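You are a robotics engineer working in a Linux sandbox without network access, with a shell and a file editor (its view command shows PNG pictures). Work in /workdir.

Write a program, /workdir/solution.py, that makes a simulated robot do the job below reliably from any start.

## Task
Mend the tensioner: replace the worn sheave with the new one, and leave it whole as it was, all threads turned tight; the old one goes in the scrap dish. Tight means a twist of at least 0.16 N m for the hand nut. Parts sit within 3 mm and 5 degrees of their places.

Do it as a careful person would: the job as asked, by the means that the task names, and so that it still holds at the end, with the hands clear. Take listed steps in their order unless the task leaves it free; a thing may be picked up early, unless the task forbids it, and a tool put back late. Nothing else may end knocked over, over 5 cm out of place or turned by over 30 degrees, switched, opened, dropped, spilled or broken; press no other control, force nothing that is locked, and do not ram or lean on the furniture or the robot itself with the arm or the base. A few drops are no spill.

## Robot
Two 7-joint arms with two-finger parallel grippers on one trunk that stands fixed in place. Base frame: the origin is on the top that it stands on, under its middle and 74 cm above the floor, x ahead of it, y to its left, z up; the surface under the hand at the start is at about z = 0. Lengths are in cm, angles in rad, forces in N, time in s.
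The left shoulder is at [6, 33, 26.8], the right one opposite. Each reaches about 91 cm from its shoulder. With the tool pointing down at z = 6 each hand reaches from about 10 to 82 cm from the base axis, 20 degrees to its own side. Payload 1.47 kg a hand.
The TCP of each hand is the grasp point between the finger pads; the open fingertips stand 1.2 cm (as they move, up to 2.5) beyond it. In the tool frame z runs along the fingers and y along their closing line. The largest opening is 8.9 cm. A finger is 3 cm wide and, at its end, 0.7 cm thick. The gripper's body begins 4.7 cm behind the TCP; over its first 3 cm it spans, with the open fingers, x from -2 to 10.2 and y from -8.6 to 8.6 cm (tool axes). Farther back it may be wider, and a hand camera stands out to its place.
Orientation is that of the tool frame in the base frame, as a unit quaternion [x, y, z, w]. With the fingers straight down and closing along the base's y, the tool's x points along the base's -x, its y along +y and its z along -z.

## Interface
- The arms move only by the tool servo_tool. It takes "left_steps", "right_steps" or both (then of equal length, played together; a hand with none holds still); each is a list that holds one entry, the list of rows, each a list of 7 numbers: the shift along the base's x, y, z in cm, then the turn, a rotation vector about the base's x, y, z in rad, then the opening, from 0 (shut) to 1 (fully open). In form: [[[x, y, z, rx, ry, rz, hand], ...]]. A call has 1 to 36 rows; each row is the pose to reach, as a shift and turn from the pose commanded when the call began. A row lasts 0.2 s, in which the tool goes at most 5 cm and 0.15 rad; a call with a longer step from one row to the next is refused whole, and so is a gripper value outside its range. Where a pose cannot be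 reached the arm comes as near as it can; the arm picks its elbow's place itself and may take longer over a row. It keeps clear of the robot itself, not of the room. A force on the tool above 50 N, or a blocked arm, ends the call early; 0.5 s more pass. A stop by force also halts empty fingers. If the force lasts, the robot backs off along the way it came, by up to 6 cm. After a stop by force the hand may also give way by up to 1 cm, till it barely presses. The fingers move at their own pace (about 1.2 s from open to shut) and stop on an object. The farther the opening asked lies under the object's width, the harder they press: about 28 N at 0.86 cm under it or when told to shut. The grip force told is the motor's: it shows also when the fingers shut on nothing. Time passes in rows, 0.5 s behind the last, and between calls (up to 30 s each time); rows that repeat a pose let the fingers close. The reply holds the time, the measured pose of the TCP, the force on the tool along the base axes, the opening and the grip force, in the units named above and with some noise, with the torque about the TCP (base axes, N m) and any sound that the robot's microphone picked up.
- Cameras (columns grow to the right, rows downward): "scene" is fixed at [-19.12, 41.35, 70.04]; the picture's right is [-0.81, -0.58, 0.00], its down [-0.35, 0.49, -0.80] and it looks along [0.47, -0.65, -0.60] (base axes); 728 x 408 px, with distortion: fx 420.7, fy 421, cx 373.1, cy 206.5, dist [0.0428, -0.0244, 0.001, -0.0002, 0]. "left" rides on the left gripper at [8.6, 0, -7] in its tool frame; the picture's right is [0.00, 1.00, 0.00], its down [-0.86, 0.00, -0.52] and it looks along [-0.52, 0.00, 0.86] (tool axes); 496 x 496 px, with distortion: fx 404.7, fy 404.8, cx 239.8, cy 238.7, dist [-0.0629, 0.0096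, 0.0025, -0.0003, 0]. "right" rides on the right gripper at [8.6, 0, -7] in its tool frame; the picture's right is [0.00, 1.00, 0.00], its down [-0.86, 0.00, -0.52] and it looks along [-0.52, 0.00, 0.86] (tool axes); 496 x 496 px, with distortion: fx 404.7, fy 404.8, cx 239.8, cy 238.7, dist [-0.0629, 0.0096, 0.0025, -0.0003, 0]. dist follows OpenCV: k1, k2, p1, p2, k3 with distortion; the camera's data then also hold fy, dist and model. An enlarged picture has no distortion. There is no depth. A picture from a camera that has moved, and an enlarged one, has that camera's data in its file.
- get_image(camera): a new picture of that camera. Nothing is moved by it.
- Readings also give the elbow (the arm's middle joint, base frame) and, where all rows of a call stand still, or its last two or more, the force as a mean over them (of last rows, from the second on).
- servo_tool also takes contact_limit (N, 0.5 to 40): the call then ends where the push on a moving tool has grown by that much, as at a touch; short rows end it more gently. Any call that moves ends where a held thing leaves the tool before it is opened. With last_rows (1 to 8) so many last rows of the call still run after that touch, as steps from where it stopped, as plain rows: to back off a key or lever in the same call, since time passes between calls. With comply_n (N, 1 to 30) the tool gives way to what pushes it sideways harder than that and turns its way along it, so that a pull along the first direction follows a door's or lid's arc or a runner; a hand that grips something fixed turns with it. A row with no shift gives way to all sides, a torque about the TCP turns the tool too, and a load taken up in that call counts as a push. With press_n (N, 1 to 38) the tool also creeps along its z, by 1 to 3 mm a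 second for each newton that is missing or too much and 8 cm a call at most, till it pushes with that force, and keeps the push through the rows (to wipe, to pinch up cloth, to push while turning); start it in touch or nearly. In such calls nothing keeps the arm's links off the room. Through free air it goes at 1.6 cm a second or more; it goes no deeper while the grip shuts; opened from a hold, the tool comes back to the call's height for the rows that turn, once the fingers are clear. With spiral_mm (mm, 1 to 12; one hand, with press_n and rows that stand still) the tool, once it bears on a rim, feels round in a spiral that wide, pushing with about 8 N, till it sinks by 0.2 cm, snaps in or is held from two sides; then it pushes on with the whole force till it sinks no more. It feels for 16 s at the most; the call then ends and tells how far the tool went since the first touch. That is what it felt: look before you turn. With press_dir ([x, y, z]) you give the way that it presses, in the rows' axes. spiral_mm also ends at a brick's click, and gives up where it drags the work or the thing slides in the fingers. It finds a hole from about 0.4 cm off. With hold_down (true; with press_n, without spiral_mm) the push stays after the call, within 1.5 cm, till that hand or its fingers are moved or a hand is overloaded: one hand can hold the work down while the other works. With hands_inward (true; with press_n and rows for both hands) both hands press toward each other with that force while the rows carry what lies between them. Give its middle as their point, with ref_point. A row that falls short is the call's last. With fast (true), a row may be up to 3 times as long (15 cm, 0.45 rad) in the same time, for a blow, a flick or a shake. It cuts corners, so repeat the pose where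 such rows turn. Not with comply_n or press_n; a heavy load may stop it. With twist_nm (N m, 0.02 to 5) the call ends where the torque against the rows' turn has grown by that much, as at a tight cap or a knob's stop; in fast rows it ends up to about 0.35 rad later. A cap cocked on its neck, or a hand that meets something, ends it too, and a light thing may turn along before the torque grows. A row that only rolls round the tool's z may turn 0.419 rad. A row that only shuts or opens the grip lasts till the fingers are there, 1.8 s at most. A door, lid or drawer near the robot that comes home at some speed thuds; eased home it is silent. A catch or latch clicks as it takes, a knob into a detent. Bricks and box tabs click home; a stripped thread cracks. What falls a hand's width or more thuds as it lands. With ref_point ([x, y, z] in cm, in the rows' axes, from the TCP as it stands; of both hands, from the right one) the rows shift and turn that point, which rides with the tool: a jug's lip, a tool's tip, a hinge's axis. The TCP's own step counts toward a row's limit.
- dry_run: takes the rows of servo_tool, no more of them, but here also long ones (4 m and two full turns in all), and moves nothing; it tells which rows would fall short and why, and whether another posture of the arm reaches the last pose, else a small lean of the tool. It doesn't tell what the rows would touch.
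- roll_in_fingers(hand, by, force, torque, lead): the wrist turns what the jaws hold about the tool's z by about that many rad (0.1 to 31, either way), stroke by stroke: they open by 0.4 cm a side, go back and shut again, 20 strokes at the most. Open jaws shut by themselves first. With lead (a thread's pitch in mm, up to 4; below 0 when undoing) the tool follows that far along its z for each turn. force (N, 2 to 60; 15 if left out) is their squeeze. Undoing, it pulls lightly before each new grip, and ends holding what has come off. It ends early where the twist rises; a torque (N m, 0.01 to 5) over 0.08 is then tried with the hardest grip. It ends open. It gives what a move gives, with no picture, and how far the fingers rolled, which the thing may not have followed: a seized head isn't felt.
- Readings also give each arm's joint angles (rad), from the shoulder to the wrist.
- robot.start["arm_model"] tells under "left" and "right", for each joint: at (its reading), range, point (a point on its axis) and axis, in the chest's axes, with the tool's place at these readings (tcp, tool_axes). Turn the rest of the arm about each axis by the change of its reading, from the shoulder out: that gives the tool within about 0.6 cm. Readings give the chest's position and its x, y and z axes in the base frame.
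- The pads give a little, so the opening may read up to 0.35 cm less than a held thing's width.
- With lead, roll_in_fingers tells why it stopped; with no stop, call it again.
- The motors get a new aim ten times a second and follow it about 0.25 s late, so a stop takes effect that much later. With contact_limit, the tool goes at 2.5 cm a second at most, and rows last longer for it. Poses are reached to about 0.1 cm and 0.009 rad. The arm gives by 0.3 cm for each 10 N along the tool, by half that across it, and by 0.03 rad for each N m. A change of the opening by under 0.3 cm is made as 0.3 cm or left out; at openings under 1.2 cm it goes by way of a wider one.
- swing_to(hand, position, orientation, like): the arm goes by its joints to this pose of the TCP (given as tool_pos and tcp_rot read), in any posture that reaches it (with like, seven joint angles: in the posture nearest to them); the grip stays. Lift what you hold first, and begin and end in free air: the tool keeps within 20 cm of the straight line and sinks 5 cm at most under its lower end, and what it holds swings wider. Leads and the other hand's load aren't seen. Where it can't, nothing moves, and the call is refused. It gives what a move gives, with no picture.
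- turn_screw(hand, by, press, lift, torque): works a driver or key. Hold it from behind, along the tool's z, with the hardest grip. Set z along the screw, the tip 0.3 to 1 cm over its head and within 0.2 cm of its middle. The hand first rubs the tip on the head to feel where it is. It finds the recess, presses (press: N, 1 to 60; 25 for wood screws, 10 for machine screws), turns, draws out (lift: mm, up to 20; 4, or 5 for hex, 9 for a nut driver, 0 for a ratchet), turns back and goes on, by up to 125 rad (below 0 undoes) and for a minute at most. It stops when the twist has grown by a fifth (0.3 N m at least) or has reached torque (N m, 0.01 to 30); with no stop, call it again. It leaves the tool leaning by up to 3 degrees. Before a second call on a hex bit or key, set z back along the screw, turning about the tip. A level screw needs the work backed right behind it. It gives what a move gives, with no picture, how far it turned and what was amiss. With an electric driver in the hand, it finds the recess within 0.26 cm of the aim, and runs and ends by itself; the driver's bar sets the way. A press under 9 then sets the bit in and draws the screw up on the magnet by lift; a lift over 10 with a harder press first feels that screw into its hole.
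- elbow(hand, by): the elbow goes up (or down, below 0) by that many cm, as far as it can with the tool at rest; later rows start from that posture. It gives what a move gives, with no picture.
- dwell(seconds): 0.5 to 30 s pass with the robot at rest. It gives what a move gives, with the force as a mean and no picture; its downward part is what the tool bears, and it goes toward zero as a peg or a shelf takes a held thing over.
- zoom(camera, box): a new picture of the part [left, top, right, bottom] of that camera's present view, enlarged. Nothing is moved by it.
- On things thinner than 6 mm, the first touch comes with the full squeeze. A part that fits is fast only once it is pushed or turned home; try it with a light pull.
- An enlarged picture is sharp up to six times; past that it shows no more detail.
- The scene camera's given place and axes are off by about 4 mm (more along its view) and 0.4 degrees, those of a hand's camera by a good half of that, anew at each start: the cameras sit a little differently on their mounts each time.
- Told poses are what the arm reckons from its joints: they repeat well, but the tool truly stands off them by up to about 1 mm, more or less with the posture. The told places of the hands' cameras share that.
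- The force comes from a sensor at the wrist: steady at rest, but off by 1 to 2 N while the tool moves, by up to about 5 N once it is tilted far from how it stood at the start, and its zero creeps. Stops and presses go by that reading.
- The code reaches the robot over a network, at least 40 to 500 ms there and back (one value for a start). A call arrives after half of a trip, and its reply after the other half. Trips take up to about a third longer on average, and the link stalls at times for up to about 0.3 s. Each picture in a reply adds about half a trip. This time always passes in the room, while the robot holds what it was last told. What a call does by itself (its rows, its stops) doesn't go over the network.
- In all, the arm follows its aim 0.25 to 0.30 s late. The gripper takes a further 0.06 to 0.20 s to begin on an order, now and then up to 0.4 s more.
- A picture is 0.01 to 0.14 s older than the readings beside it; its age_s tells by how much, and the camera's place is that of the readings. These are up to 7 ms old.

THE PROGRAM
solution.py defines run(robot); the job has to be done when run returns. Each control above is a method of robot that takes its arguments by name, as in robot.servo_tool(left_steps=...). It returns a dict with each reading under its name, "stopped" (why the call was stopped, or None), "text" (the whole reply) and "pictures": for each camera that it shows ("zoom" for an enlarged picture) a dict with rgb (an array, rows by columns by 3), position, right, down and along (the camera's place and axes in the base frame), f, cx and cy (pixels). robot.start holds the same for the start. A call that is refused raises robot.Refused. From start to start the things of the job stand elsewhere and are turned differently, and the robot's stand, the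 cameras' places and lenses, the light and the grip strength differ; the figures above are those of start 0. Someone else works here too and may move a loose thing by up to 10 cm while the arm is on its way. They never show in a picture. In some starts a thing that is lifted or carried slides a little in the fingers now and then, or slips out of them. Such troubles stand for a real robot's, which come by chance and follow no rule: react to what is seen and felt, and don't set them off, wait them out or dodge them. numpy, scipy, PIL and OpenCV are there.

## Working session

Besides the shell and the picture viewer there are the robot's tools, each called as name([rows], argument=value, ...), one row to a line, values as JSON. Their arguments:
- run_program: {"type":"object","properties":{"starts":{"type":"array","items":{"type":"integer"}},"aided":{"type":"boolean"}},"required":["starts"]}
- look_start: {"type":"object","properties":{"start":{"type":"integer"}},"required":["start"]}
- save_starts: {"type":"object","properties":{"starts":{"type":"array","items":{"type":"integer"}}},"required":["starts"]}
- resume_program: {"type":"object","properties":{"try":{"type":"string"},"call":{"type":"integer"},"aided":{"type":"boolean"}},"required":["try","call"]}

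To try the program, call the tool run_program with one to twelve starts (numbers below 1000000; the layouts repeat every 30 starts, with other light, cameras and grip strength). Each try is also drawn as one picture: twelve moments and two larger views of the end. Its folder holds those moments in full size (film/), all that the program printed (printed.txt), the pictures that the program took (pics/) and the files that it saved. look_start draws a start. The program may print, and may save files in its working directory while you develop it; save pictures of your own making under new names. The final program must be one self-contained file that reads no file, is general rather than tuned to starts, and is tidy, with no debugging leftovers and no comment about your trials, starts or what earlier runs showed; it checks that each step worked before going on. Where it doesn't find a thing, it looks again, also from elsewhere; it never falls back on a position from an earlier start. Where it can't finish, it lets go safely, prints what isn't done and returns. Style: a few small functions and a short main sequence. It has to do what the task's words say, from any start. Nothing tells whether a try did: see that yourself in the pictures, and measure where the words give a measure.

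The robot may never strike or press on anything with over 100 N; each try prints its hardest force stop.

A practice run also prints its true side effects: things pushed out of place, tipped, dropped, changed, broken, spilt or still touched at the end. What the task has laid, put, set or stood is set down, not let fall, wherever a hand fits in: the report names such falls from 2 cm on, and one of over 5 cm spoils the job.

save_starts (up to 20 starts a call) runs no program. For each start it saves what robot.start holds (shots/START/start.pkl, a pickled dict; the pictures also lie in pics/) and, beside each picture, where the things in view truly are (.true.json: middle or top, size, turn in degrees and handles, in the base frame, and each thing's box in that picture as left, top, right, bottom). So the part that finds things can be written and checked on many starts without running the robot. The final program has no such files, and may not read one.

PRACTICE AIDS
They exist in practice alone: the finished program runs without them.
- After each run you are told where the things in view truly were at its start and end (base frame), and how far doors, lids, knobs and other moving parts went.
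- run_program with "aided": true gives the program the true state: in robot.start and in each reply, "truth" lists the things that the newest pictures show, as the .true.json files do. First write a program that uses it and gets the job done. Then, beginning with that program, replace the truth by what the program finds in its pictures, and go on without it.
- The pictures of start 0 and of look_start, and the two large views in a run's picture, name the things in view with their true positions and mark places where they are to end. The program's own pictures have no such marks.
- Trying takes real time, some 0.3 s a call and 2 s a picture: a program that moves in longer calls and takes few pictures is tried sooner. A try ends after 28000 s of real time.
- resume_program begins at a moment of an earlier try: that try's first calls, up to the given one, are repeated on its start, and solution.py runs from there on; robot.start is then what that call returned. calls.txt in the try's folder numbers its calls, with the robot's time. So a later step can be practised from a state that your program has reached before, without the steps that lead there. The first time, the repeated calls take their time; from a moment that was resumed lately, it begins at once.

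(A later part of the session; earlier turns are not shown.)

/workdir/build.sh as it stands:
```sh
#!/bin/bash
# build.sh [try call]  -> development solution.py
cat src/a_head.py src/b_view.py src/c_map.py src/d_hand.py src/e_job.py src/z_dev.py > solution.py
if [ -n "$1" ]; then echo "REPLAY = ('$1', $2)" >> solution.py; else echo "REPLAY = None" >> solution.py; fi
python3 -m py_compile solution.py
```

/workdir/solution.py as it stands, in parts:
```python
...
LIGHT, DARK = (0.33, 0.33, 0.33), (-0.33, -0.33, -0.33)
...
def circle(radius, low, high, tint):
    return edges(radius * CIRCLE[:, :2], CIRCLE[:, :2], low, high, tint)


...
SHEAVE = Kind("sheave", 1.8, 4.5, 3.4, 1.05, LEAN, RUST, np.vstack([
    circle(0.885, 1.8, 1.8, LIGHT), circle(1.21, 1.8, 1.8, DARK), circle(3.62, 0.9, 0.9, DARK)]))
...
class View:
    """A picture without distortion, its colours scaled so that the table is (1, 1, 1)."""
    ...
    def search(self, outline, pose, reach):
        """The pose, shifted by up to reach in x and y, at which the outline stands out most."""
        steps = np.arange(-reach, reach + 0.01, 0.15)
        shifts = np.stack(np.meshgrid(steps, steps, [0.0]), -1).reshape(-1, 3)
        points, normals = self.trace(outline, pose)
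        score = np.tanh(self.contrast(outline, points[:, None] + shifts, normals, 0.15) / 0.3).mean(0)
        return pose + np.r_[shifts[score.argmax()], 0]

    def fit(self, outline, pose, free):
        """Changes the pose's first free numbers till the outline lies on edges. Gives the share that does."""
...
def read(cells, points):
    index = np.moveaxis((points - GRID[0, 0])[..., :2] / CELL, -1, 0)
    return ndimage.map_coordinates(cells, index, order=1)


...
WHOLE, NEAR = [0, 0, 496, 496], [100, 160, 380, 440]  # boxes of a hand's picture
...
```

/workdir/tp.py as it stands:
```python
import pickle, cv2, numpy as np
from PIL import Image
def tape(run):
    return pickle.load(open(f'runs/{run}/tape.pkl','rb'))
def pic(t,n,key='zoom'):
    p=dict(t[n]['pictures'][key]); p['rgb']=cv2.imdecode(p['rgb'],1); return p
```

```bash
cd /workdir && ./build.sh && cat > u1.py <<'EOF'
# hub-up / hub-down outlines on recorded close looks
import re,glob,sys
exec(open('solution.py').read())
from tp import *
UPT=np.vstack([circle(0.885,1.8,1.8,LIGHT),circle(1.21,1.8,1.8,DARK),circle(3.62,1.8,1.8,DARK)])
def side_of(t,n): return t[n]['_args']['camera']
ims=[]
for d in sorted(glob.glob('runs/031_start*')):
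    t=tape(d[5:]); log=open(d+'/log.txt').read()
    cols={}
    for s in('left','right'):
        ps=[pic(t,i) for i in range(1,70) if t[i]['_name']=='zoom' and t[i]['_args']['camera']==s and t[i]['_args']['box']==WHOLE][:8]
        cols[s]=np.median([p['rgb'][:200:4,::4] for p in ps],(0,1,2))
    tr=''
    for l in log.split('\n'):
        if 'TRUTH line' in l: tr=l[20:]
        m=re.match(r'\[(\d+) .*measure sheave \[(.*?)\] (\S+) off \[(.*)\]',l)
        if not m: continue
        n=int(m[1]); pose=np.array(m[2].split(),float); place=pose[:3]-np.array(m[4].split(),float)
        if place[2]>1: continue
        v=View(pic(t,n),cols[side_of(t,n)],np.zeros(3)); out=[]
        for o in(SHEAVE.outline,UPT):
            p,ma=v.fit(o,v.search(o,np.r_[place,0],1.5),3); out.append((p[:3],ma))
        print(d[9:],n,*[f'{p} {ma:.2f} |' for p,ma in out],'UPT' if out[1][1]>out[0][1] else '   ',tr)
EOF
OMP_NUM_THREADS=1 python3 u1.py
```

```text
start1 232 [34.16 -2.66 -0.19] 0.67 | [34.15 -2.66 -0.19] 0.90 | UPT  [34.2, -2.8, 0.9] tilt 180 yaw 34.0 dist 13.7
start1 234 [34.15 -2.67 -0.14] 0.67 | [34.14 -2.67 -0.2 ] 0.92 | UPT  [34.2, -2.8, 0.9] tilt 180 yaw 34.0 dist 13.7
start1 283 [34.1  -2.67 -0.14] 0.68 | [34.1  -2.68 -0.21] 0.95 | UPT  [34.2, -2.8, 0.9] tilt 180 yaw 34.0 dist 13.7
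start1 336 [34.22 -2.75 -0.23] 0.69 | [34.22 -2.75 -0.22] 0.92 | UPT  [34.2, -2.8, 0.9] tilt 180 yaw 34.0 dist 13.7
start1 386 [34.14 -2.67 -0.03] 0.73 | [34.11 -2.67 -0.18] 0.92 | UPT  [34.2, -2.8, 0.9] tilt 180 yaw 34.0 dist 13.7
start1 388 [34.14 -2.67 -0.07] 0.74 | [34.11 -2.67 -0.21] 0.90 | UPT  [34.2, -2.8, 0.9] tilt 180 yaw 34.0 dist 13.7
start1 437 [34.18 -2.64 -0.19] 0.67 | [34.18 -2.64 -0.18] 0.90 | UPT  [34.2, -2.8, 0.9] tilt 180 yaw 34.0 dist 13.7
start1 488 [34.22 -2.71 -0.17] 0.68 | [34.22 -2.71 -0.19] 0.94 | UPT  [34.2, -2.8, 0.9] tilt 180 yaw 34.0 dist 13.7
start1 538 [34.13 -2.69 -0.05] 0.71 | [34.1  -2.69 -0.21] 0.90 | UPT  [34.2, -2.8, 0.9] tilt 180 yaw 34.0 dist 13.7
start1 540 [34.15 -2.68 -0.04] 0.72 | [34.11 -2.68 -0.2 ] 0.92 | UPT  [34.2, -2.8, 0.9] tilt 180 yaw 34.0 dist 13.7
start1 589 [34.19 -2.68 -0.19] 0.67 | [34.19 -2.68 -0.19] 0.92 | UPT  [34.2, -2.8, 0.9] tilt 180 yaw 34.0 dist 13.7
start1 640 [34.22 -2.72 -0.18] 0.67 | [34.23 -2.72 -0.2 ] 0.95 | UPT  [34.2, -2.8, 0.9] tilt 180 yaw 34.0 dist 13.7
start10 254 [32.89 -6.45 -0.21] 0.67 | [32.89 -6.44 -0.21] 0.90 | UPT  [32.8, -6.6, 0.9] tilt 180 yaw 54.0 dist 14.1
start10 256 [32.88 -6.45 -0.23] 0.67 | [32.88 -6.45 -0.22] 0.92 | UPT  [32.8, -6.6, 0.9] tilt 180 yaw 54.0 dist 14.1
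start10 309 [32.87 -6.46 -0.18] 0.73 | [32.86 -6.45 -0.23] 0.91 | UPT  [32.8, -6.6, 0.9] tilt 180 yaw 54.0 dist 14.1
start10 362 [32.84 -6.46 -0.18] 0.74 | [32.83 -6.46 -0.22] 0.88 | UPT  [32.8, -6.6, 0.9] tilt 180 yaw 54.0 dist 14.1
start10 414 [33.78 -5.1   0.75] 0.10 | [33.46 -6.56  0.33] 0.07 |      [32.8, -6.6, 0.9] tilt 180 yaw 54.0 dist 14.1
start10 467 [37.89 -3.   -0.33] 0.67 | [37.89 -3.   -0.28] 0.82 | UPT  [32.8, -6.6, 0.9] tilt 180 yaw 54.0 dist 14.1
start10 521 [37.93 -2.98 -0.21] 0.74 | [37.93 -2.97 -0.24] 0.91 | UPT  [32.8, -6.6, 0.9] tilt 180 yaw 54.0 dist 14.1
start10 574 [37.86 -2.93 -0.22] 0.67 | [37.85 -2.93 -0.22] 0.94 | UPT  [32.8, -6.6, 0.9] tilt 180 yaw 54.0 dist 14.1
start10 625 [37.93 -2.99 -0.3 ] 0.68 | [37.93 -2.99 -0.26] 0.85 | UPT  [32.8, -6.6, 0.9] tilt 180 yaw 54.0 dist 14.1
start10 679 [37.92 -2.98 -0.22] 0.74 | [37.92 -2.97 -0.24] 0.90 | UPT  [32.8, -6.6, 0.9] tilt 180 yaw 54.0 dist 14.1
start10 832 [ 43.1  -32.47   0.53] 0.19 | [ 43.01 -32.39  -0.24] 0.19 | UPT  [37.8, -3.1, 0.9] tilt 180 yaw 56.0 dist 19.4
start10 886 [ 39.85 -32.92   0.17] 0.36 | [ 39.85 -32.96   0.29] 0.30 |      [37.8, -3.1, 0.9] tilt 180 yaw 56.0 dist 19.4
start10 940 [ 38.42 -32.95  -0.13] 0.91 | [ 38.46 -32.89  -0.21] 0.72 |      [37.8, -3.1, 0.9] tilt 180 yaw 56.0 dist 19.4
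start10 959 [ 58.5  -61.48  -0.24] 0.92 | [ 58.49 -61.48  -0.33] 0.70 |      [37.8, -3.1, 0.9] tilt 180 yaw 56.0 dist 19.4
start13 237 [36.74 -1.05  0.45] 0.46 | [36.25 -1.97 -0.4 ] 0.51 | UPT  [36.7, -1.2, 1.8] tilt 12 yaw -67.0 dist 12.4
start13 289 [36.87 -0.93  0.66] 0.50 | [36.36 -1.44  0.13] 0.50 |      [36.7, -1.2, 1.8] tilt 12 yaw -67.0 dist 12.4
start13 341 [36.06 -0.28  0.52] 0.50 | [35.77 -0.83  0.13] 0.42 |      [36.7, -1.2, 1.8] tilt 12 yaw -67.0 dist 12.4
start13 393 [36.11 -0.25  0.58] 0.50 | [35.69 -0.87  0.02] 0.49 |      [36.7, -1.2, 1.8] tilt 12 yaw -67.0 dist 12.4
start13 446 [35.29  0.59  0.71] 0.63 | [35.36  0.79  0.94] 0.59 |      [36.7, -1.2, 1.8] tilt 12 yaw -67.0 dist 12.4
start13 464 [26.94  4.48  0.11] 0.94 | [26.91  4.47 -0.09] 0.74 |      [36.7, -1.2, 1.8] tilt 12 yaw -67.0 dist 12.4
start13 474 [48.1  19.53  0.11] 0.97 | [48.08 19.51 -0.09] 0.74 |      [36.7, -1.2, 1.8] tilt 12 yaw -67.0 dist 12.4
start13 539 [31.   -1.78  0.07] 0.68 | [30.99 -1.78  0.05] 0.90 | UPT  [30.9, -1.8, 1.0] tilt 178 yaw -143.0 dist 8.7
start13 541 [30.99 -1.79  0.08] 0.67 | [30.98 -1.79  0.03] 0.92 | UPT  [30.9, -1.8, 1.0] tilt 178 yaw -143.0 dist 8.7
start13 588 [31.06 -1.66  0.1 ] 0.67 | [31.06 -1.67  0.1 ] 0.89 | UPT  [30.9, -1.8, 1.0] tilt 178 yaw -143.0 dist 8.7
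start13 640 [30.97 -1.63  0.11] 0.68 | [30.97 -1.64  0.13] 0.91 | UPT  [30.9, -1.8, 1.0] tilt 178 yaw -143.0 dist 8.7
start13 690 [31.15 -1.55  0.11] 0.71 | [31.15 -1.55  0.06] 0.89 | UPT  [30.9, -1.8, 1.0] tilt 178 yaw -143.0 dist 8.7
start13 692 [31.17 -1.57  0.12] 0.73 | [31.15 -1.57  0.03] 0.92 | UPT  [30.9, -1.8, 1.0] tilt 178 yaw -143.0 dist 8.7
start13 739 [31.14 -1.48  0.11] 0.70 | [31.14 -1.49  0.11] 0.89 | UPT  [30.9, -1.8, 1.0] tilt 178 yaw -143.0 dist 8.7
start13 790 [31.15 -1.47  0.11] 0.67 | [31.15 -1.48  0.11] 0.94 | UPT  [30.9, -1.8, 1.0] tilt 178 yaw -143.0 dist 8.7
start13 840 [29.76  0.49  0.07] 0.68 | [29.76  0.49  0.08] 0.92 | UPT  [30.9, -1.8, 1.0] tilt 178 yaw -143.0 dist 8.7
start13 842 [29.73  0.49  0.09] 0.67 | [29.73  0.49  0.09] 0.92 | UPT  [30.9, -1.8, 1.0] tilt 178 yaw -143.0 dist 8.7
start13 889 [29.91  0.61  0.05] 0.68 | [29.9   0.61  0.05] 0.91 | UPT  [30.9, -1.8, 1.0] tilt 178 yaw -143.0 dist 8.7
start19 233 [52.28 14.37 -0.21] 0.67 | [52.28 14.38 -0.2 ] 0.91 | UPT  [52.3, 14.3, 0.9] tilt 180 yaw -140.0 dist 12.6
start19 235 [52.28 14.37 -0.23] 0.67 | [52.28 14.37 -0.21] 0.90 | UPT  [52.3, 14.3, 0.9] tilt 180 yaw -140.0 dist 12.6
start19 285 [52.37 14.41 -0.2 ] 0.67 | [52.37 14.42 -0.19] 0.90 | UPT  [52.3, 14.3, 0.9] tilt 180 yaw -140.0 dist 12.6
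start19 340 [52.43 14.3  -0.2 ] 0.70 | [52.44 14.31 -0.21] 0.90 | UPT  [52.3, 14.3, 0.9] tilt 180 yaw -140.0 dist 12.6
start19 393 [49.42 15.38 -0.38] 0.09 | [49.32 15.62 -1.15] 0.10 | UPT  [52.3, 14.3, 0.9] tilt 180 yaw -140.0 dist 12.6
start19 440 [49.11 21.02 -0.11] 0.68 | [49.15 20.99 -0.05] 0.92 | UPT  [52.3, 14.3, 0.9] tilt 180 yaw -140.0 dist 12.6
start19 490 [49.1  20.86 -0.12] 0.72 | [49.09 20.84 -0.16] 0.91 | UPT  [52.3, 14.3, 0.9] tilt 180 yaw -140.0 dist 12.6
start19 542 [49.19 21.03 -0.05] 0.68 | [49.2  21.01 -0.02] 0.91 | UPT  [52.3, 14.3, 0.9] tilt 180 yaw -140.0 dist 12.6
start19 596 [21.63 24.32 -0.21] 0.85 | [21.63 24.33 -0.26] 0.67 |      [52.3, 14.3, 0.9] tilt 180 yaw -140.0 dist 12.6
start19 619 [40.42 10.41 -0.18] 0.93 | [40.42 10.43 -0.32] 0.71 |      [52.3, 14.3, 0.9] tilt 180 yaw -140.0 dist 12.6
start19 627 [42.13 10.55 -0.2 ] 0.92 | [42.14 10.57 -0.37] 0.72 |      [52.3, 14.3, 0.9] tilt 180 yaw -140.0 dist 12.6
start19 693 [45.43  5.73 -0.06] 0.67 | [45.44  5.73 -0.07] 0.81 | UPT  [45.5, 5.6, 1.1] tilt 173 yaw 45.0 dist 10.2
start19 695 [45.42  5.73 -0.03] 0.67 | [45.42  5.74 -0.07] 0.83 | UPT  [45.5, 5.6, 1.1] tilt 173 yaw 45.0 dist 10.2
start19 743 [45.5   5.71  0.04] 0.71 | [45.5   5.72 -0.02] 0.80 | UPT  [45.5, 5.6, 1.1] tilt 173 yaw 45.0 dist 10.2
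start19 795 [45.29  5.61 -0.16] 0.65 | [45.3   5.61 -0.16] 0.80 | UPT  [45.5, 5.6, 1.1] tilt 173 yaw 45.0 dist 10.2
start19 844 [41.36 10.8  -0.17] 0.67 | [41.36 10.8  -0.18] 0.91 | UPT  [45.5, 5.6, 1.1] tilt 173 yaw 45.0 dist 10.2
start19 846 [41.35 10.82 -0.17] 0.67 | [41.35 10.82 -0.16] 0.92 | UPT  [45.5, 5.6, 1.1] tilt 173 yaw 45.0 dist 10.2
start19 896 [41.4  10.79 -0.11] 0.74 | [41.41 10.8  -0.18] 0.94 | UPT  [45.5, 5.6, 1.1] tilt 173 yaw 45.0 dist 10.2
start19 948 [41.3  10.82 -0.09] 0.69 | [41.3  10.81 -0.07] 0.97 | UPT  [45.5, 5.6, 1.1] tilt 173 yaw 45.0 dist 10.2
start19 997 [41.35 10.8  -0.16] 0.67 | [41.35 10.8  -0.15] 0.90 | UPT  [45.5, 5.6, 1.1] tilt 173 yaw 45.0 dist 10.2
start19 999 [41.31 10.81 -0.18] 0.67 | [41.31 10.82 -0.17] 0.90 | UPT  [45.5, 5.6, 1.1] tilt 173 yaw 45.0 dist 10.2
start19 1049 [41.4  10.78 -0.13] 0.74 | [41.41 10.79 -0.17] 0.85 | UPT  [45.5, 5.6, 1.1] tilt 173 yaw 45.0 dist 10.2
start23 370 [ 37.   -19.79  -0.25] 0.90 | [ 36.99 -19.76  -0.56] 0.74 |      [36.9, -19.5, 0.9] tilt 0 yaw 124.0 dist 16.9
start23 372 [ 36.99 -19.8   -0.26] 0.94 | [ 36.98 -19.76  -0.57] 0.72 |      [36.9, -19.5, 0.9] tilt 0 yaw 124.0 dist 16.9
start23 384 [ 29.62 -61.63  -0.24] 0.92 | [ 29.64 -61.62  -0.45] 0.66 |      [36.9, -19.5, 0.9] tilt 0 yaw 124.0 dist 16.9
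start23 460 [ 30.14 -15.28   0.54] 0.88 | [ 30.14 -15.27   0.54] 0.69 |      [30.2, -15.3, 2.0] tilt 1 yaw 124.0 dist 9.0
start23 515 [ 30.19 -15.59   0.14] 0.44 | [ 30.08 -14.75   0.14] 0.52 | UPT  [30.2, -15.3, 2.0] tilt 1 yaw 124.0 dist 9.0
start23 568 [ 30.17 -15.6    0.12] 0.41 | [ 30.09 -14.97   0.25] 0.52 | UPT  [30.2, -15.3, 2.0] tilt 1 yaw 124.0 dist 9.0
start23 623 [ 30.2  -15.58   0.1 ] 0.44 | [ 30.09 -14.74   0.11] 0.55 | UPT  [30.2, -15.3, 2.0] tilt 1 yaw 124.0 dist 9.0
start23 677 [ 30.43 -15.32   0.52] 0.72 | [ 30.44 -15.37   0.56] 0.62 |      [30.2, -15.3, 2.0] tilt 1 yaw 124.0 dist 9.0
start23 731 [ 30.45 -15.33   0.55] 0.76 | [ 30.46 -15.35   0.56] 0.65 |      [30.2, -15.3, 2.0] tilt 1 yaw 124.0 dist 9.0
start23 784 [ 30.43 -15.35   0.55] 0.74 | [ 30.44 -15.38   0.57] 0.65 |      [30.2, -15.3, 2.0] tilt 1 yaw 124.0 dist 9.0
start23 839 [ 30.47 -15.37   0.57] 0.74 | [ 30.49 -15.44   0.62] 0.63 |      [30.2, -15.3, 2.0] tilt 1 yaw 124.0 dist 9.0
start3 241 [ 71.77 -26.81   0.09] 0.91 | [ 71.76 -26.83  -0.12] 0.72 |      [71.9, -26.8, 0.9] tilt 0 yaw 117.0 dist 35.2
start3 243 [ 71.73 -26.8    0.1 ] 0.96 | [ 71.73 -26.83  -0.11] 0.72 |      [71.9, -26.8, 0.9] tilt 0 yaw 117.0 dist 35.2
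start3 252 [ 52.45 -25.38   0.11] 0.92 | [ 52.45 -25.41  -0.17] 0.71 |      [71.9, -26.8, 0.9] tilt 0 yaw 117.0 dist 35.2
start3 326 [ 49.54 -21.52   0.17] 0.64 | [ 49.54 -21.51   0.09] 0.91 | UPT  [49.7, -21.4, 1.0] tilt 178 yaw 11.0 dist 12.4
start3 328 [ 49.54 -21.53   0.14] 0.67 | [ 49.53 -21.53   0.1 ] 0.91 | UPT  [49.7, -21.4, 1.0] tilt 178 yaw 11.0 dist 12.4
start3 381 [ 49.57 -21.41   0.25] 0.65 | [ 49.56 -21.42   0.11] 0.91 | UPT  [49.7, -21.4, 1.0] tilt 178 yaw 11.0 dist 12.4
start3 433 [ 49.8  -21.33   0.37] 0.68 | [ 49.77 -21.34   0.11] 0.94 | UPT  [49.7, -21.4, 1.0] tilt 178 yaw 11.0 dist 12.4
start3 484 [ 49.59 -21.31   0.32] 0.67 | [ 49.59 -21.34   0.11] 0.90 | UPT  [49.7, -21.4, 1.0] tilt 178 yaw 11.0 dist 12.4
start3 486 [ 49.58 -21.31   0.33] 0.69 | [ 49.59 -21.34   0.11] 0.90 | UPT  [49.7, -21.4, 1.0] tilt 178 yaw 11.0 dist 12.4
start3 539 [ 49.6  -21.45   0.3 ] 0.61 | [ 49.61 -21.45   0.1 ] 0.93 | UPT  [49.7, -21.4, 1.0] tilt 178 yaw 11.0 dist 12.4
start3 593 [ 49.65 -21.28   0.17] 0.67 | [ 49.64 -21.28   0.16] 0.90 | UPT  [49.7, -21.4, 1.0] tilt 178 yaw 11.0 dist 12.4
start3 646 [ 49.62 -21.38   0.37] 0.63 | [ 49.63 -21.41   0.11] 0.90 | UPT  [49.7, -21.4, 1.0] tilt 178 yaw 11.0 dist 12.4
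start3 648 [ 49.61 -21.37   0.42] 0.61 | [ 49.63 -21.4    0.11] 0.90 | UPT  [49.7, -21.4, 1.0] tilt 178 yaw 11.0 dist 12.4
start3 701 [ 49.63 -21.3    0.24] 0.67 | [ 49.62 -21.3    0.14] 0.90 | UPT  [49.7, -21.4, 1.0] tilt 178 yaw 11.0 dist 12.4
start5 310 [44.68  5.2  -0.36] 0.67 | [44.68  5.2  -0.41] 0.89 | UPT 
start5 312 [44.7   5.2  -0.34] 0.66 | [44.7   5.2  -0.42] 0.91 | UPT 
start5 364 [44.67  5.01 -0.27] 0.67 | [44.66  5.01 -0.33] 0.92 | UPT 
start5 416 [44.63  5.06 -0.31] 0.68 | [44.63  5.05 -0.36] 0.92 | UPT 
start5 466 [44.78  4.98 -0.14] 0.65 | [44.74  4.98 -0.38] 0.92 | UPT 
start5 468 [44.79  4.98 -0.23] 0.66 | [44.76  4.98 -0.41] 0.92 | UPT 
start5 518 [44.88  4.85 -0.3 ] 0.69 | [44.86  4.87 -0.24] 0.94 | UPT 
start5 570 [44.61  4.87 -0.41] 0.68 | [44.61  4.87 -0.38] 0.91 | UPT 
start5 619 [44.58  4.89 -0.38] 0.68 | [44.58  4.89 -0.38] 0.90 | UPT 
start5 621 [44.6   4.9  -0.31] 0.65 | [44.6   4.9  -0.37] 0.92 | UPT 
start5 669 [44.57  4.91 -0.35] 0.67 | [44.57  4.91 -0.36] 0.90 | UPT 
start5 721 [44.73  4.77 -0.31] 0.66 | [44.71  4.79 -0.26] 0.90 | UPT 
start5 772 [44.83  5.21 -0.23] 0.64 | [44.82  5.21 -0.36] 0.90 | UPT 
start5 774 [44.84  5.23 -0.11] 0.62 | [44.81  5.23 -0.36] 0.92 | UPT 
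start5 822 [44.8   5.28 -0.28] 0.68 | [44.81  5.28 -0.36] 0.90 | UPT 
start8 250 [24.93 -4.48  0.22] 0.70 | [24.93 -4.48  0.21] 0.72 | UPT  [25.2, -4.5, 1.4] tilt 7 yaw -100.0 dist 10.7
start8 252 [24.94 -4.47  0.23] 0.71 | [24.94 -4.47  0.23] 0.72 | UPT  [25.2, -4.5, 1.4] tilt 7 yaw -100.0 dist 10.7
start8 302 [25.2  -4.56  0.23] 0.72 | [25.2  -4.56  0.24] 0.74 | UPT  [25.2, -4.5, 1.4] tilt 7 yaw -100.0 dist 10.7
start8 315 [40.19  1.38 -0.18] 0.92 | [40.17  1.4  -0.37] 0.73 |      [25.2, -4.5, 1.4] tilt 7 yaw -100.0 dist 10.7
start8 323 [40.28  1.38 -0.2 ] 0.92 | [40.27  1.4  -0.39] 0.74 |      [25.2, -4.5, 1.4] tilt 7 yaw -100.0 dist 10.7
start8 393 [27.41 -1.77 -0.19] 0.94 | [27.4  -1.75 -0.36] 0.69 |      [27.7, -1.8, 0.9] tilt 0 yaw 138.0 dist 14.0
start8 395 [27.42 -1.76 -0.21] 0.94 | [27.41 -1.74 -0.38] 0.72 |      [27.7, -1.8, 0.9] tilt 0 yaw 138.0 dist 14.0
start8 466 [21.1  -0.89 -0.37] 0.44 | [21.58 -1.04  0.36] 0.44 |      [21.4, -0.8, 1.5] tilt 161 yaw 104.0 dist 14.3
start8 521 [21.91 -0.68 -0.14] 0.74 | [21.89 -0.68 -0.19] 0.89 | UPT  [21.4, -0.8, 1.5] tilt 161 yaw 104.0 dist 14.3
start8 574 [22.07 -0.98 -0.17] 0.67 | [22.12 -0.97 -0.06] 0.95 | UPT  [21.4, -0.8, 1.5] tilt 161 yaw 104.0 dist 14.3
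start8 623 [21.96 -0.9  -0.17] 0.68 | [22.02 -0.9  -0.06] 0.96 | UPT  [21.4, -0.8, 1.5] tilt 161 yaw 104.0 dist 14.3
start8 685 [21.91 -0.71 -0.11] 0.76 | [21.89 -0.7  -0.2 ] 0.88 | UPT  [21.4, -0.8, 1.5] tilt 161 yaw 104.0 dist 14.3
start8 742 [22.07 -1.   -0.08] 0.66 | [22.19 -0.95  0.04] 0.99 | UPT  [21.4, -0.8, 1.5] tilt 161 yaw 104.0 dist 14.3
start8 792 [21.85 -1.03 -0.14] 0.69 | [21.89 -1.04 -0.06] 0.94 | UPT  [21.4, -0.8, 1.5] tilt 161 yaw 104.0 dist 14.3
start8 848 [21.85 -0.89 -0.12] 0.75 | [21.84 -0.88 -0.19] 0.92 | UPT  [21.4, -0.8, 1.5] tilt 161 yaw 104.0 dist 14.3
start8 901 [22.   -1.17 -0.13] 0.68 | [22.04 -1.16 -0.05] 0.92 | UPT  [21.4, -0.8, 1.5] tilt 161 yaw 104.0 dist 14.3
```

```bash
cd /workdir && sed -n '/^\[394/,$p' runs/031_start23/log.txt | cut -c1-200 | head -50; sed -n '/^\[188/,/^\[472/p' runs/031_start13/log.txt | grep -vE "travel|suits|approach" | cut -c1-200 | head -50
```

```text
[394 628s 1426r] RETRY the sheave slipped out of the fingers [ 25.16 -11.29  17.85]
[399 636s 1440r] measure sheave [ 23.34 -10.29  11.98   0.  ] 0.27 off [ 0.4  -0.3  -0.12]
[401 638s 1444r] measure sheave [22.67 -9.97  9.52  0.  ] 0.35 off [-0.27  0.02 -0.78]
[401 638s 1444r] travel right [22.94 -9.99 13.85] -2.32 0.62 [18 18 18 18 18 18] [ 0.65 -0.34  0.64  2.55 -0.34  1.23  2.28]
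[406 644s 1456r] measure sheave [23.24 -9.82 10.43  0.  ] 0.25 off [0.3  0.17 0.13]
[406 644s 1456r] RETRY the sheave isn't on the axle [22.94 -9.99 13.84]
[409 648s 1461r] travel right [22.5  6.  42.5] 0.0 0.0 [18 19 20 21 23 24 25 26 27 28 30 31 32 33 34 35 37 38 39 40 41 42] [ 0.99 -0.16  0.21  2.29 -0.28  1.55  2.65]
[451 697s 1543r] find sheave 0.0 [ 31.  -15.5   0. ] 0.5
[451 697s 1543r] suits right [ 31.  -15.5   0. ] -0.45 -3.16
[451 697s 1543r] approach [-1.41 -2.2  -0.4  -1.87 -2.    0.   -2.29  1.    0.62 -2.88  1.    0.9 ]
[451 697s 1543r] travel right [ 31.  -15.5   9.5] -2.2 -0.4 [43 41 40 38 37 35 34 33 31 30 28 27 25 24 22 21 20 22 22 23 24 24 24 24] [ 0.91 -0.1   0.24  1.5   0.03  1.74 -0.02]
[460 717s 1574r] measure sheave [ 32.56 -16.1   -0.17   0.  ] 0.32 off [ 1.56 -0.6  -0.17]
[463 724s 1586r] drag from [ 31.07 -15.48   2.8 ] [-0.5  1.2 -0.3]
[464 730s 1598r] drag to [ 31.37 -22.03  -0.09] [-0.3  0.9 -1.2]
[464 730s 1598r] RETRY the sheave isn't lying flat where it was seen [ 31.37 -22.03  -0.09]
[465 731s 1600r] travel right [ 34.5 -25.5  42.5] 0.0 0.0 [26 26 24 24 24 24 24 25 26 26 29 31 34 37 40 42] [ 0.45 -0.22 -0.2   2.96  0.91  0.45  1.  ]
[507 782s 1695r] find sheave 0.0 [ 30.  -15.5   0. ] 0.73
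[507 782s 1695r] suits right [ 30.  -15.5   0. ] -0.45 -3.6
[507 782s 1695r] approach [-1.37 -2.   -0.4  -1.87 -2.    0.   -2.29  1.    0.62 -2.88  1.    0.9 ]
[507 782s 1695r] travel right [ 30.  -15.5   9.5] -2.0 -0.4 [43 40 38 35 33 31 28 26 27 26 25 24 24 24 24] [ 0.23 -0.52  0.02  1.88  0.01  1.78 -0.01]
[515 799s 1727r] measure sheave [ 30.15 -15.58   0.59   0.  ] 0.42 off [ 0.15 -0.08  0.59]
[518 807s 1742r] drag from [ 30.04 -15.56   2.77] [ 0.   1.2 -0.2]
[519 814s 1758r] drag to [ 31.51 -25.39  -0.09] [-0.5  5.2  3.6]
[519 814s 1758r] RETRY the sheave isn't lying flat where it was seen [ 31.51 -25.39  -0.09]
[520 815s 1760r] travel right [ 34.5 -25.5  42.5] 0.0 0.0 [26 26 26 26 26 24 25 26 26 30 33 36 39 42] [-0.18 -0.17  0.26  2.88  0.8   0.64  0.74]
[560 864s 1854r] find sheave 0.0 [ 30.5 -15.5   0. ] 0.65
[560 864s 1854r] suits right [ 30.5 -15.5   0. ] -0.45 -3.28
[560 864s 1854r] approach [-1.37 -2.   -0.4  -1.87 -2.    0.   -2.29  1.    0.62 -2.88  1.    0.9 ]
[560 864s 1854r] travel right [ 30.5 -15.5   9.5] -2.0 -0.4 [42 40 38 35 33 31 28 26 27 26 25 24 24 24 24] [ 0.14 -0.52  0.07  1.88  0.04  1.78 -0.05]
[568 881s 1884r] measure sheave [ 30.12 -15.54   0.53   0.  ] 0.45 off [-0.38 -0.04  0.53]
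[571 889s 1896r] drag from [ 30.54 -15.51   2.89] [-0.2  1.2 -0.2]
[572 896s 1912r] drag to [ 31.55 -25.24  -0.09] [-2.   8.1  7.2]
[572 896s 1912r] RETRY the sheave isn't lying flat where it was seen [ 31.55 -25.24  -0.09]
[573 897s 1914r] travel right [ 34.5 -25.5  42.5] 0.0 0.0 [26 26 26 26 26 24 23 26 26 28 31 34 37 40 42] [-0.29 -0.18  0.38  2.88  0.84  0.65  0.73]
[615 948s 2001r] find sheave 0.0 [ 30.  -15.5   0. ] 0.67
[615 948s 2001r] suits right [ 30.  -15.5   0. ] -0.45 -3.6
[615 948s 2001r] approach [-1.37 -2.   -0.4  -1.87 -2.    0.   -2.29  1.    0.62 -2.88  1.    0.9 ]
[615 948s 2001r] travel right [ 30.  -15.5   9.5] -2.0 -0.4 [42 40 38 35 33 31 28 26 27 26 25 24 24 24 24] [ 0.03 -0.52  0.14  1.87  0.07  1.79 -0.09]
[623 965s 2032r] measure sheave [ 30.15 -15.56   0.54   0.  ] 0.43 off [ 0.15 -0.06  0.54]
[626 973s 2048r] drag from [ 30.05 -15.5    2.8 ] [-0.4  1.3 -0.7]
[627 980s 2067r] drag to [ 31.52 -25.25  -0.09] [-0.9  4.9  3.1]
[627 980s 2067r] RETRY the sheave isn't lying flat where it was seen [ 31.52 -25.25  -0.09]
[628 981s 2070r] travel right [ 34.5 -25.5  42.5] 0.0 0.0 [26 26 26 26 26 24 25 26 26 30 33 36 39 42] [-0.44 -0.19  0.54  2.88  0.87  0.68  0.7 ]
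[669 1032s 2160r] find sheave 0.0 [ 31. -15.   0.] 0.64
[669 1032s 2160r] suits right [ 31. -15.   0.] -0.51 -3.68
[669 1032s 2160r] approach [-1.41 -2.2  -0.4  -1.87 -2.    0.   -2.23  0.8   0.62 -2.88  1.    0.9 ]
[669 1032s 2160r] travel right [ 31.  -15.    9.5] -2.2 -0.4 [42 40 38 36 34 32 29 27 26 26 26 24 24 24 24 24] [ 0.32 -0.52 -0.04  1.87 -0.02  1.78  0.03]
[677 1050s 2191r] measure sheave [ 32.48 -13.39  -0.37   0.  ] 0.22 off [ 1.48  1.61 -0.37]
[680 1057s 2206r] drag from [ 31.01 -15.08   2.73] [-0.7  0.5  2.1]
[681 1064s 2224r] drag to [ 31.46 -24.92  -0.09] [-1.   5.1  3.3]
[188 302s 715r] RETRY the sheave slipped out of the fingers [36.82 -1.15 11.94]
[230 348s 806r] find sheave 0.0 [36. -1.  0.] 0.67
[237 363s 833r] measure sheave [36.61 -1.17  0.42  0.  ] 0.45 off [ 0.61 -0.17  0.42]
[240 370s 846r] drag from [35.98 -1.05  2.91] [0.1 0.  0.4]
[241 377s 862r] drag to [27.81  4.35 -0.04] [ 3.3 -1.4  3.9]
[241 377s 862r] RETRY the sheave isn't lying flat where it was seen [27.81  4.35 -0.04]
[282 423s 958r] find sheave 0.0 [37.  -1.5  0. ] 0.66
[289 438s 988r] measure sheave [36.71 -1.03  0.62  0.  ] 0.5 off [-0.29  0.47  0.62]
[292 445s 1003r] drag from [37.03 -1.55  2.94] [ 0.3 -0.5  0.7]
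[293 452s 1020r] drag to [28.81  3.74 -0.01] [ 3.6 -1.7  4.3]
[293 452s 1020r] RETRY the sheave isn't lying flat where it was seen [28.81  3.74 -0.01]
[334 499s 1113r] find sheave 0.0 [35.5  0.   0. ] 0.74
[341 513s 1143r] measure sheave [35.93 -0.41  0.49  0.  ] 0.49 off [ 0.43 -0.41  0.49]
[344 521s 1155r] drag from [35.47  0.06  2.79] [ 0.  -0.4  0.4]
[345 528s 1170r] drag to [27.09  5.01 -0.02] [ 3.4 -1.   4. ]
[345 528s 1170r] RETRY the sheave isn't lying flat where it was seen [27.09  5.01 -0.02]
[386 574s 1268r] find sheave 0.0 [36.5 -0.5  0. ] 0.7
[393 588s 1294r] measure sheave [35.97 -0.38  0.54  0.  ] 0.5 off [-0.53  0.12  0.54]
[396 596s 1306r] drag from [36.49 -0.56  2.87] [-0.1 -0.4  0.2]
[397 603s 1321r] drag to [28.02  4.41 -0.02] [ 2.5 -1.   3.2]
[397 603s 1321r] RETRY the sheave isn't lying flat where it was seen [28.02  4.41 -0.02]
[438 649s 1400r] find sheave 0.0 [35.   0.5  0. ] 0.75
[446 665s 1428r] measure sheave [35.18  0.44  0.68  0.  ] 0.63 off [ 0.18 -0.06  0.68]
[448 670s 1435r] felt [35.23  0.43  1.56] [ 0.  -0.1  0.5]
[449 670s 1437r] grasp [-0.08  0.   -0.06] [ 0.2 -0.3 -0.2] None
[450 672s 1440r] shut 3.35 [-0.02  0.01  0.02] [ 0.4 -0.4  1.1]
[451 674s 1445r] spot sheave [27.   4.5  0. ] 0.6 1.58 1.58
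[457 684s 1469r] laid [ 0.03 -0.05  0.6 ] [ 0.5 -0.5 -0.3] 3.35 stopped in row 20 (left hand): the force on the tool changed by as muc
[464 694s 1485r] measure sheave [26.8   4.48 -0.03  0.  ] 0.94 off [-0.23  0.03 -0.03]
[465 698s 1490r] grasp [ 0.08 -0.04  0.05] [ 0.  -0.5  0.1] None
[466 699s 1492r] shut 3.4 [0.05 0.01 0.05] [-0.2 -0.3  0.8]
[466 699s 1492r] spot sheave [48.  19.5  0. ] 1.1 1.28 1.28
[470 710s 1514r] laid [ 0.02 -0.04  0.02] [-0.9 -0.8  0.9] 3.4 stopped in row 25 (left hand): the force on the tool changed by as muc
[472 713s 1519r] DONE sheave
```

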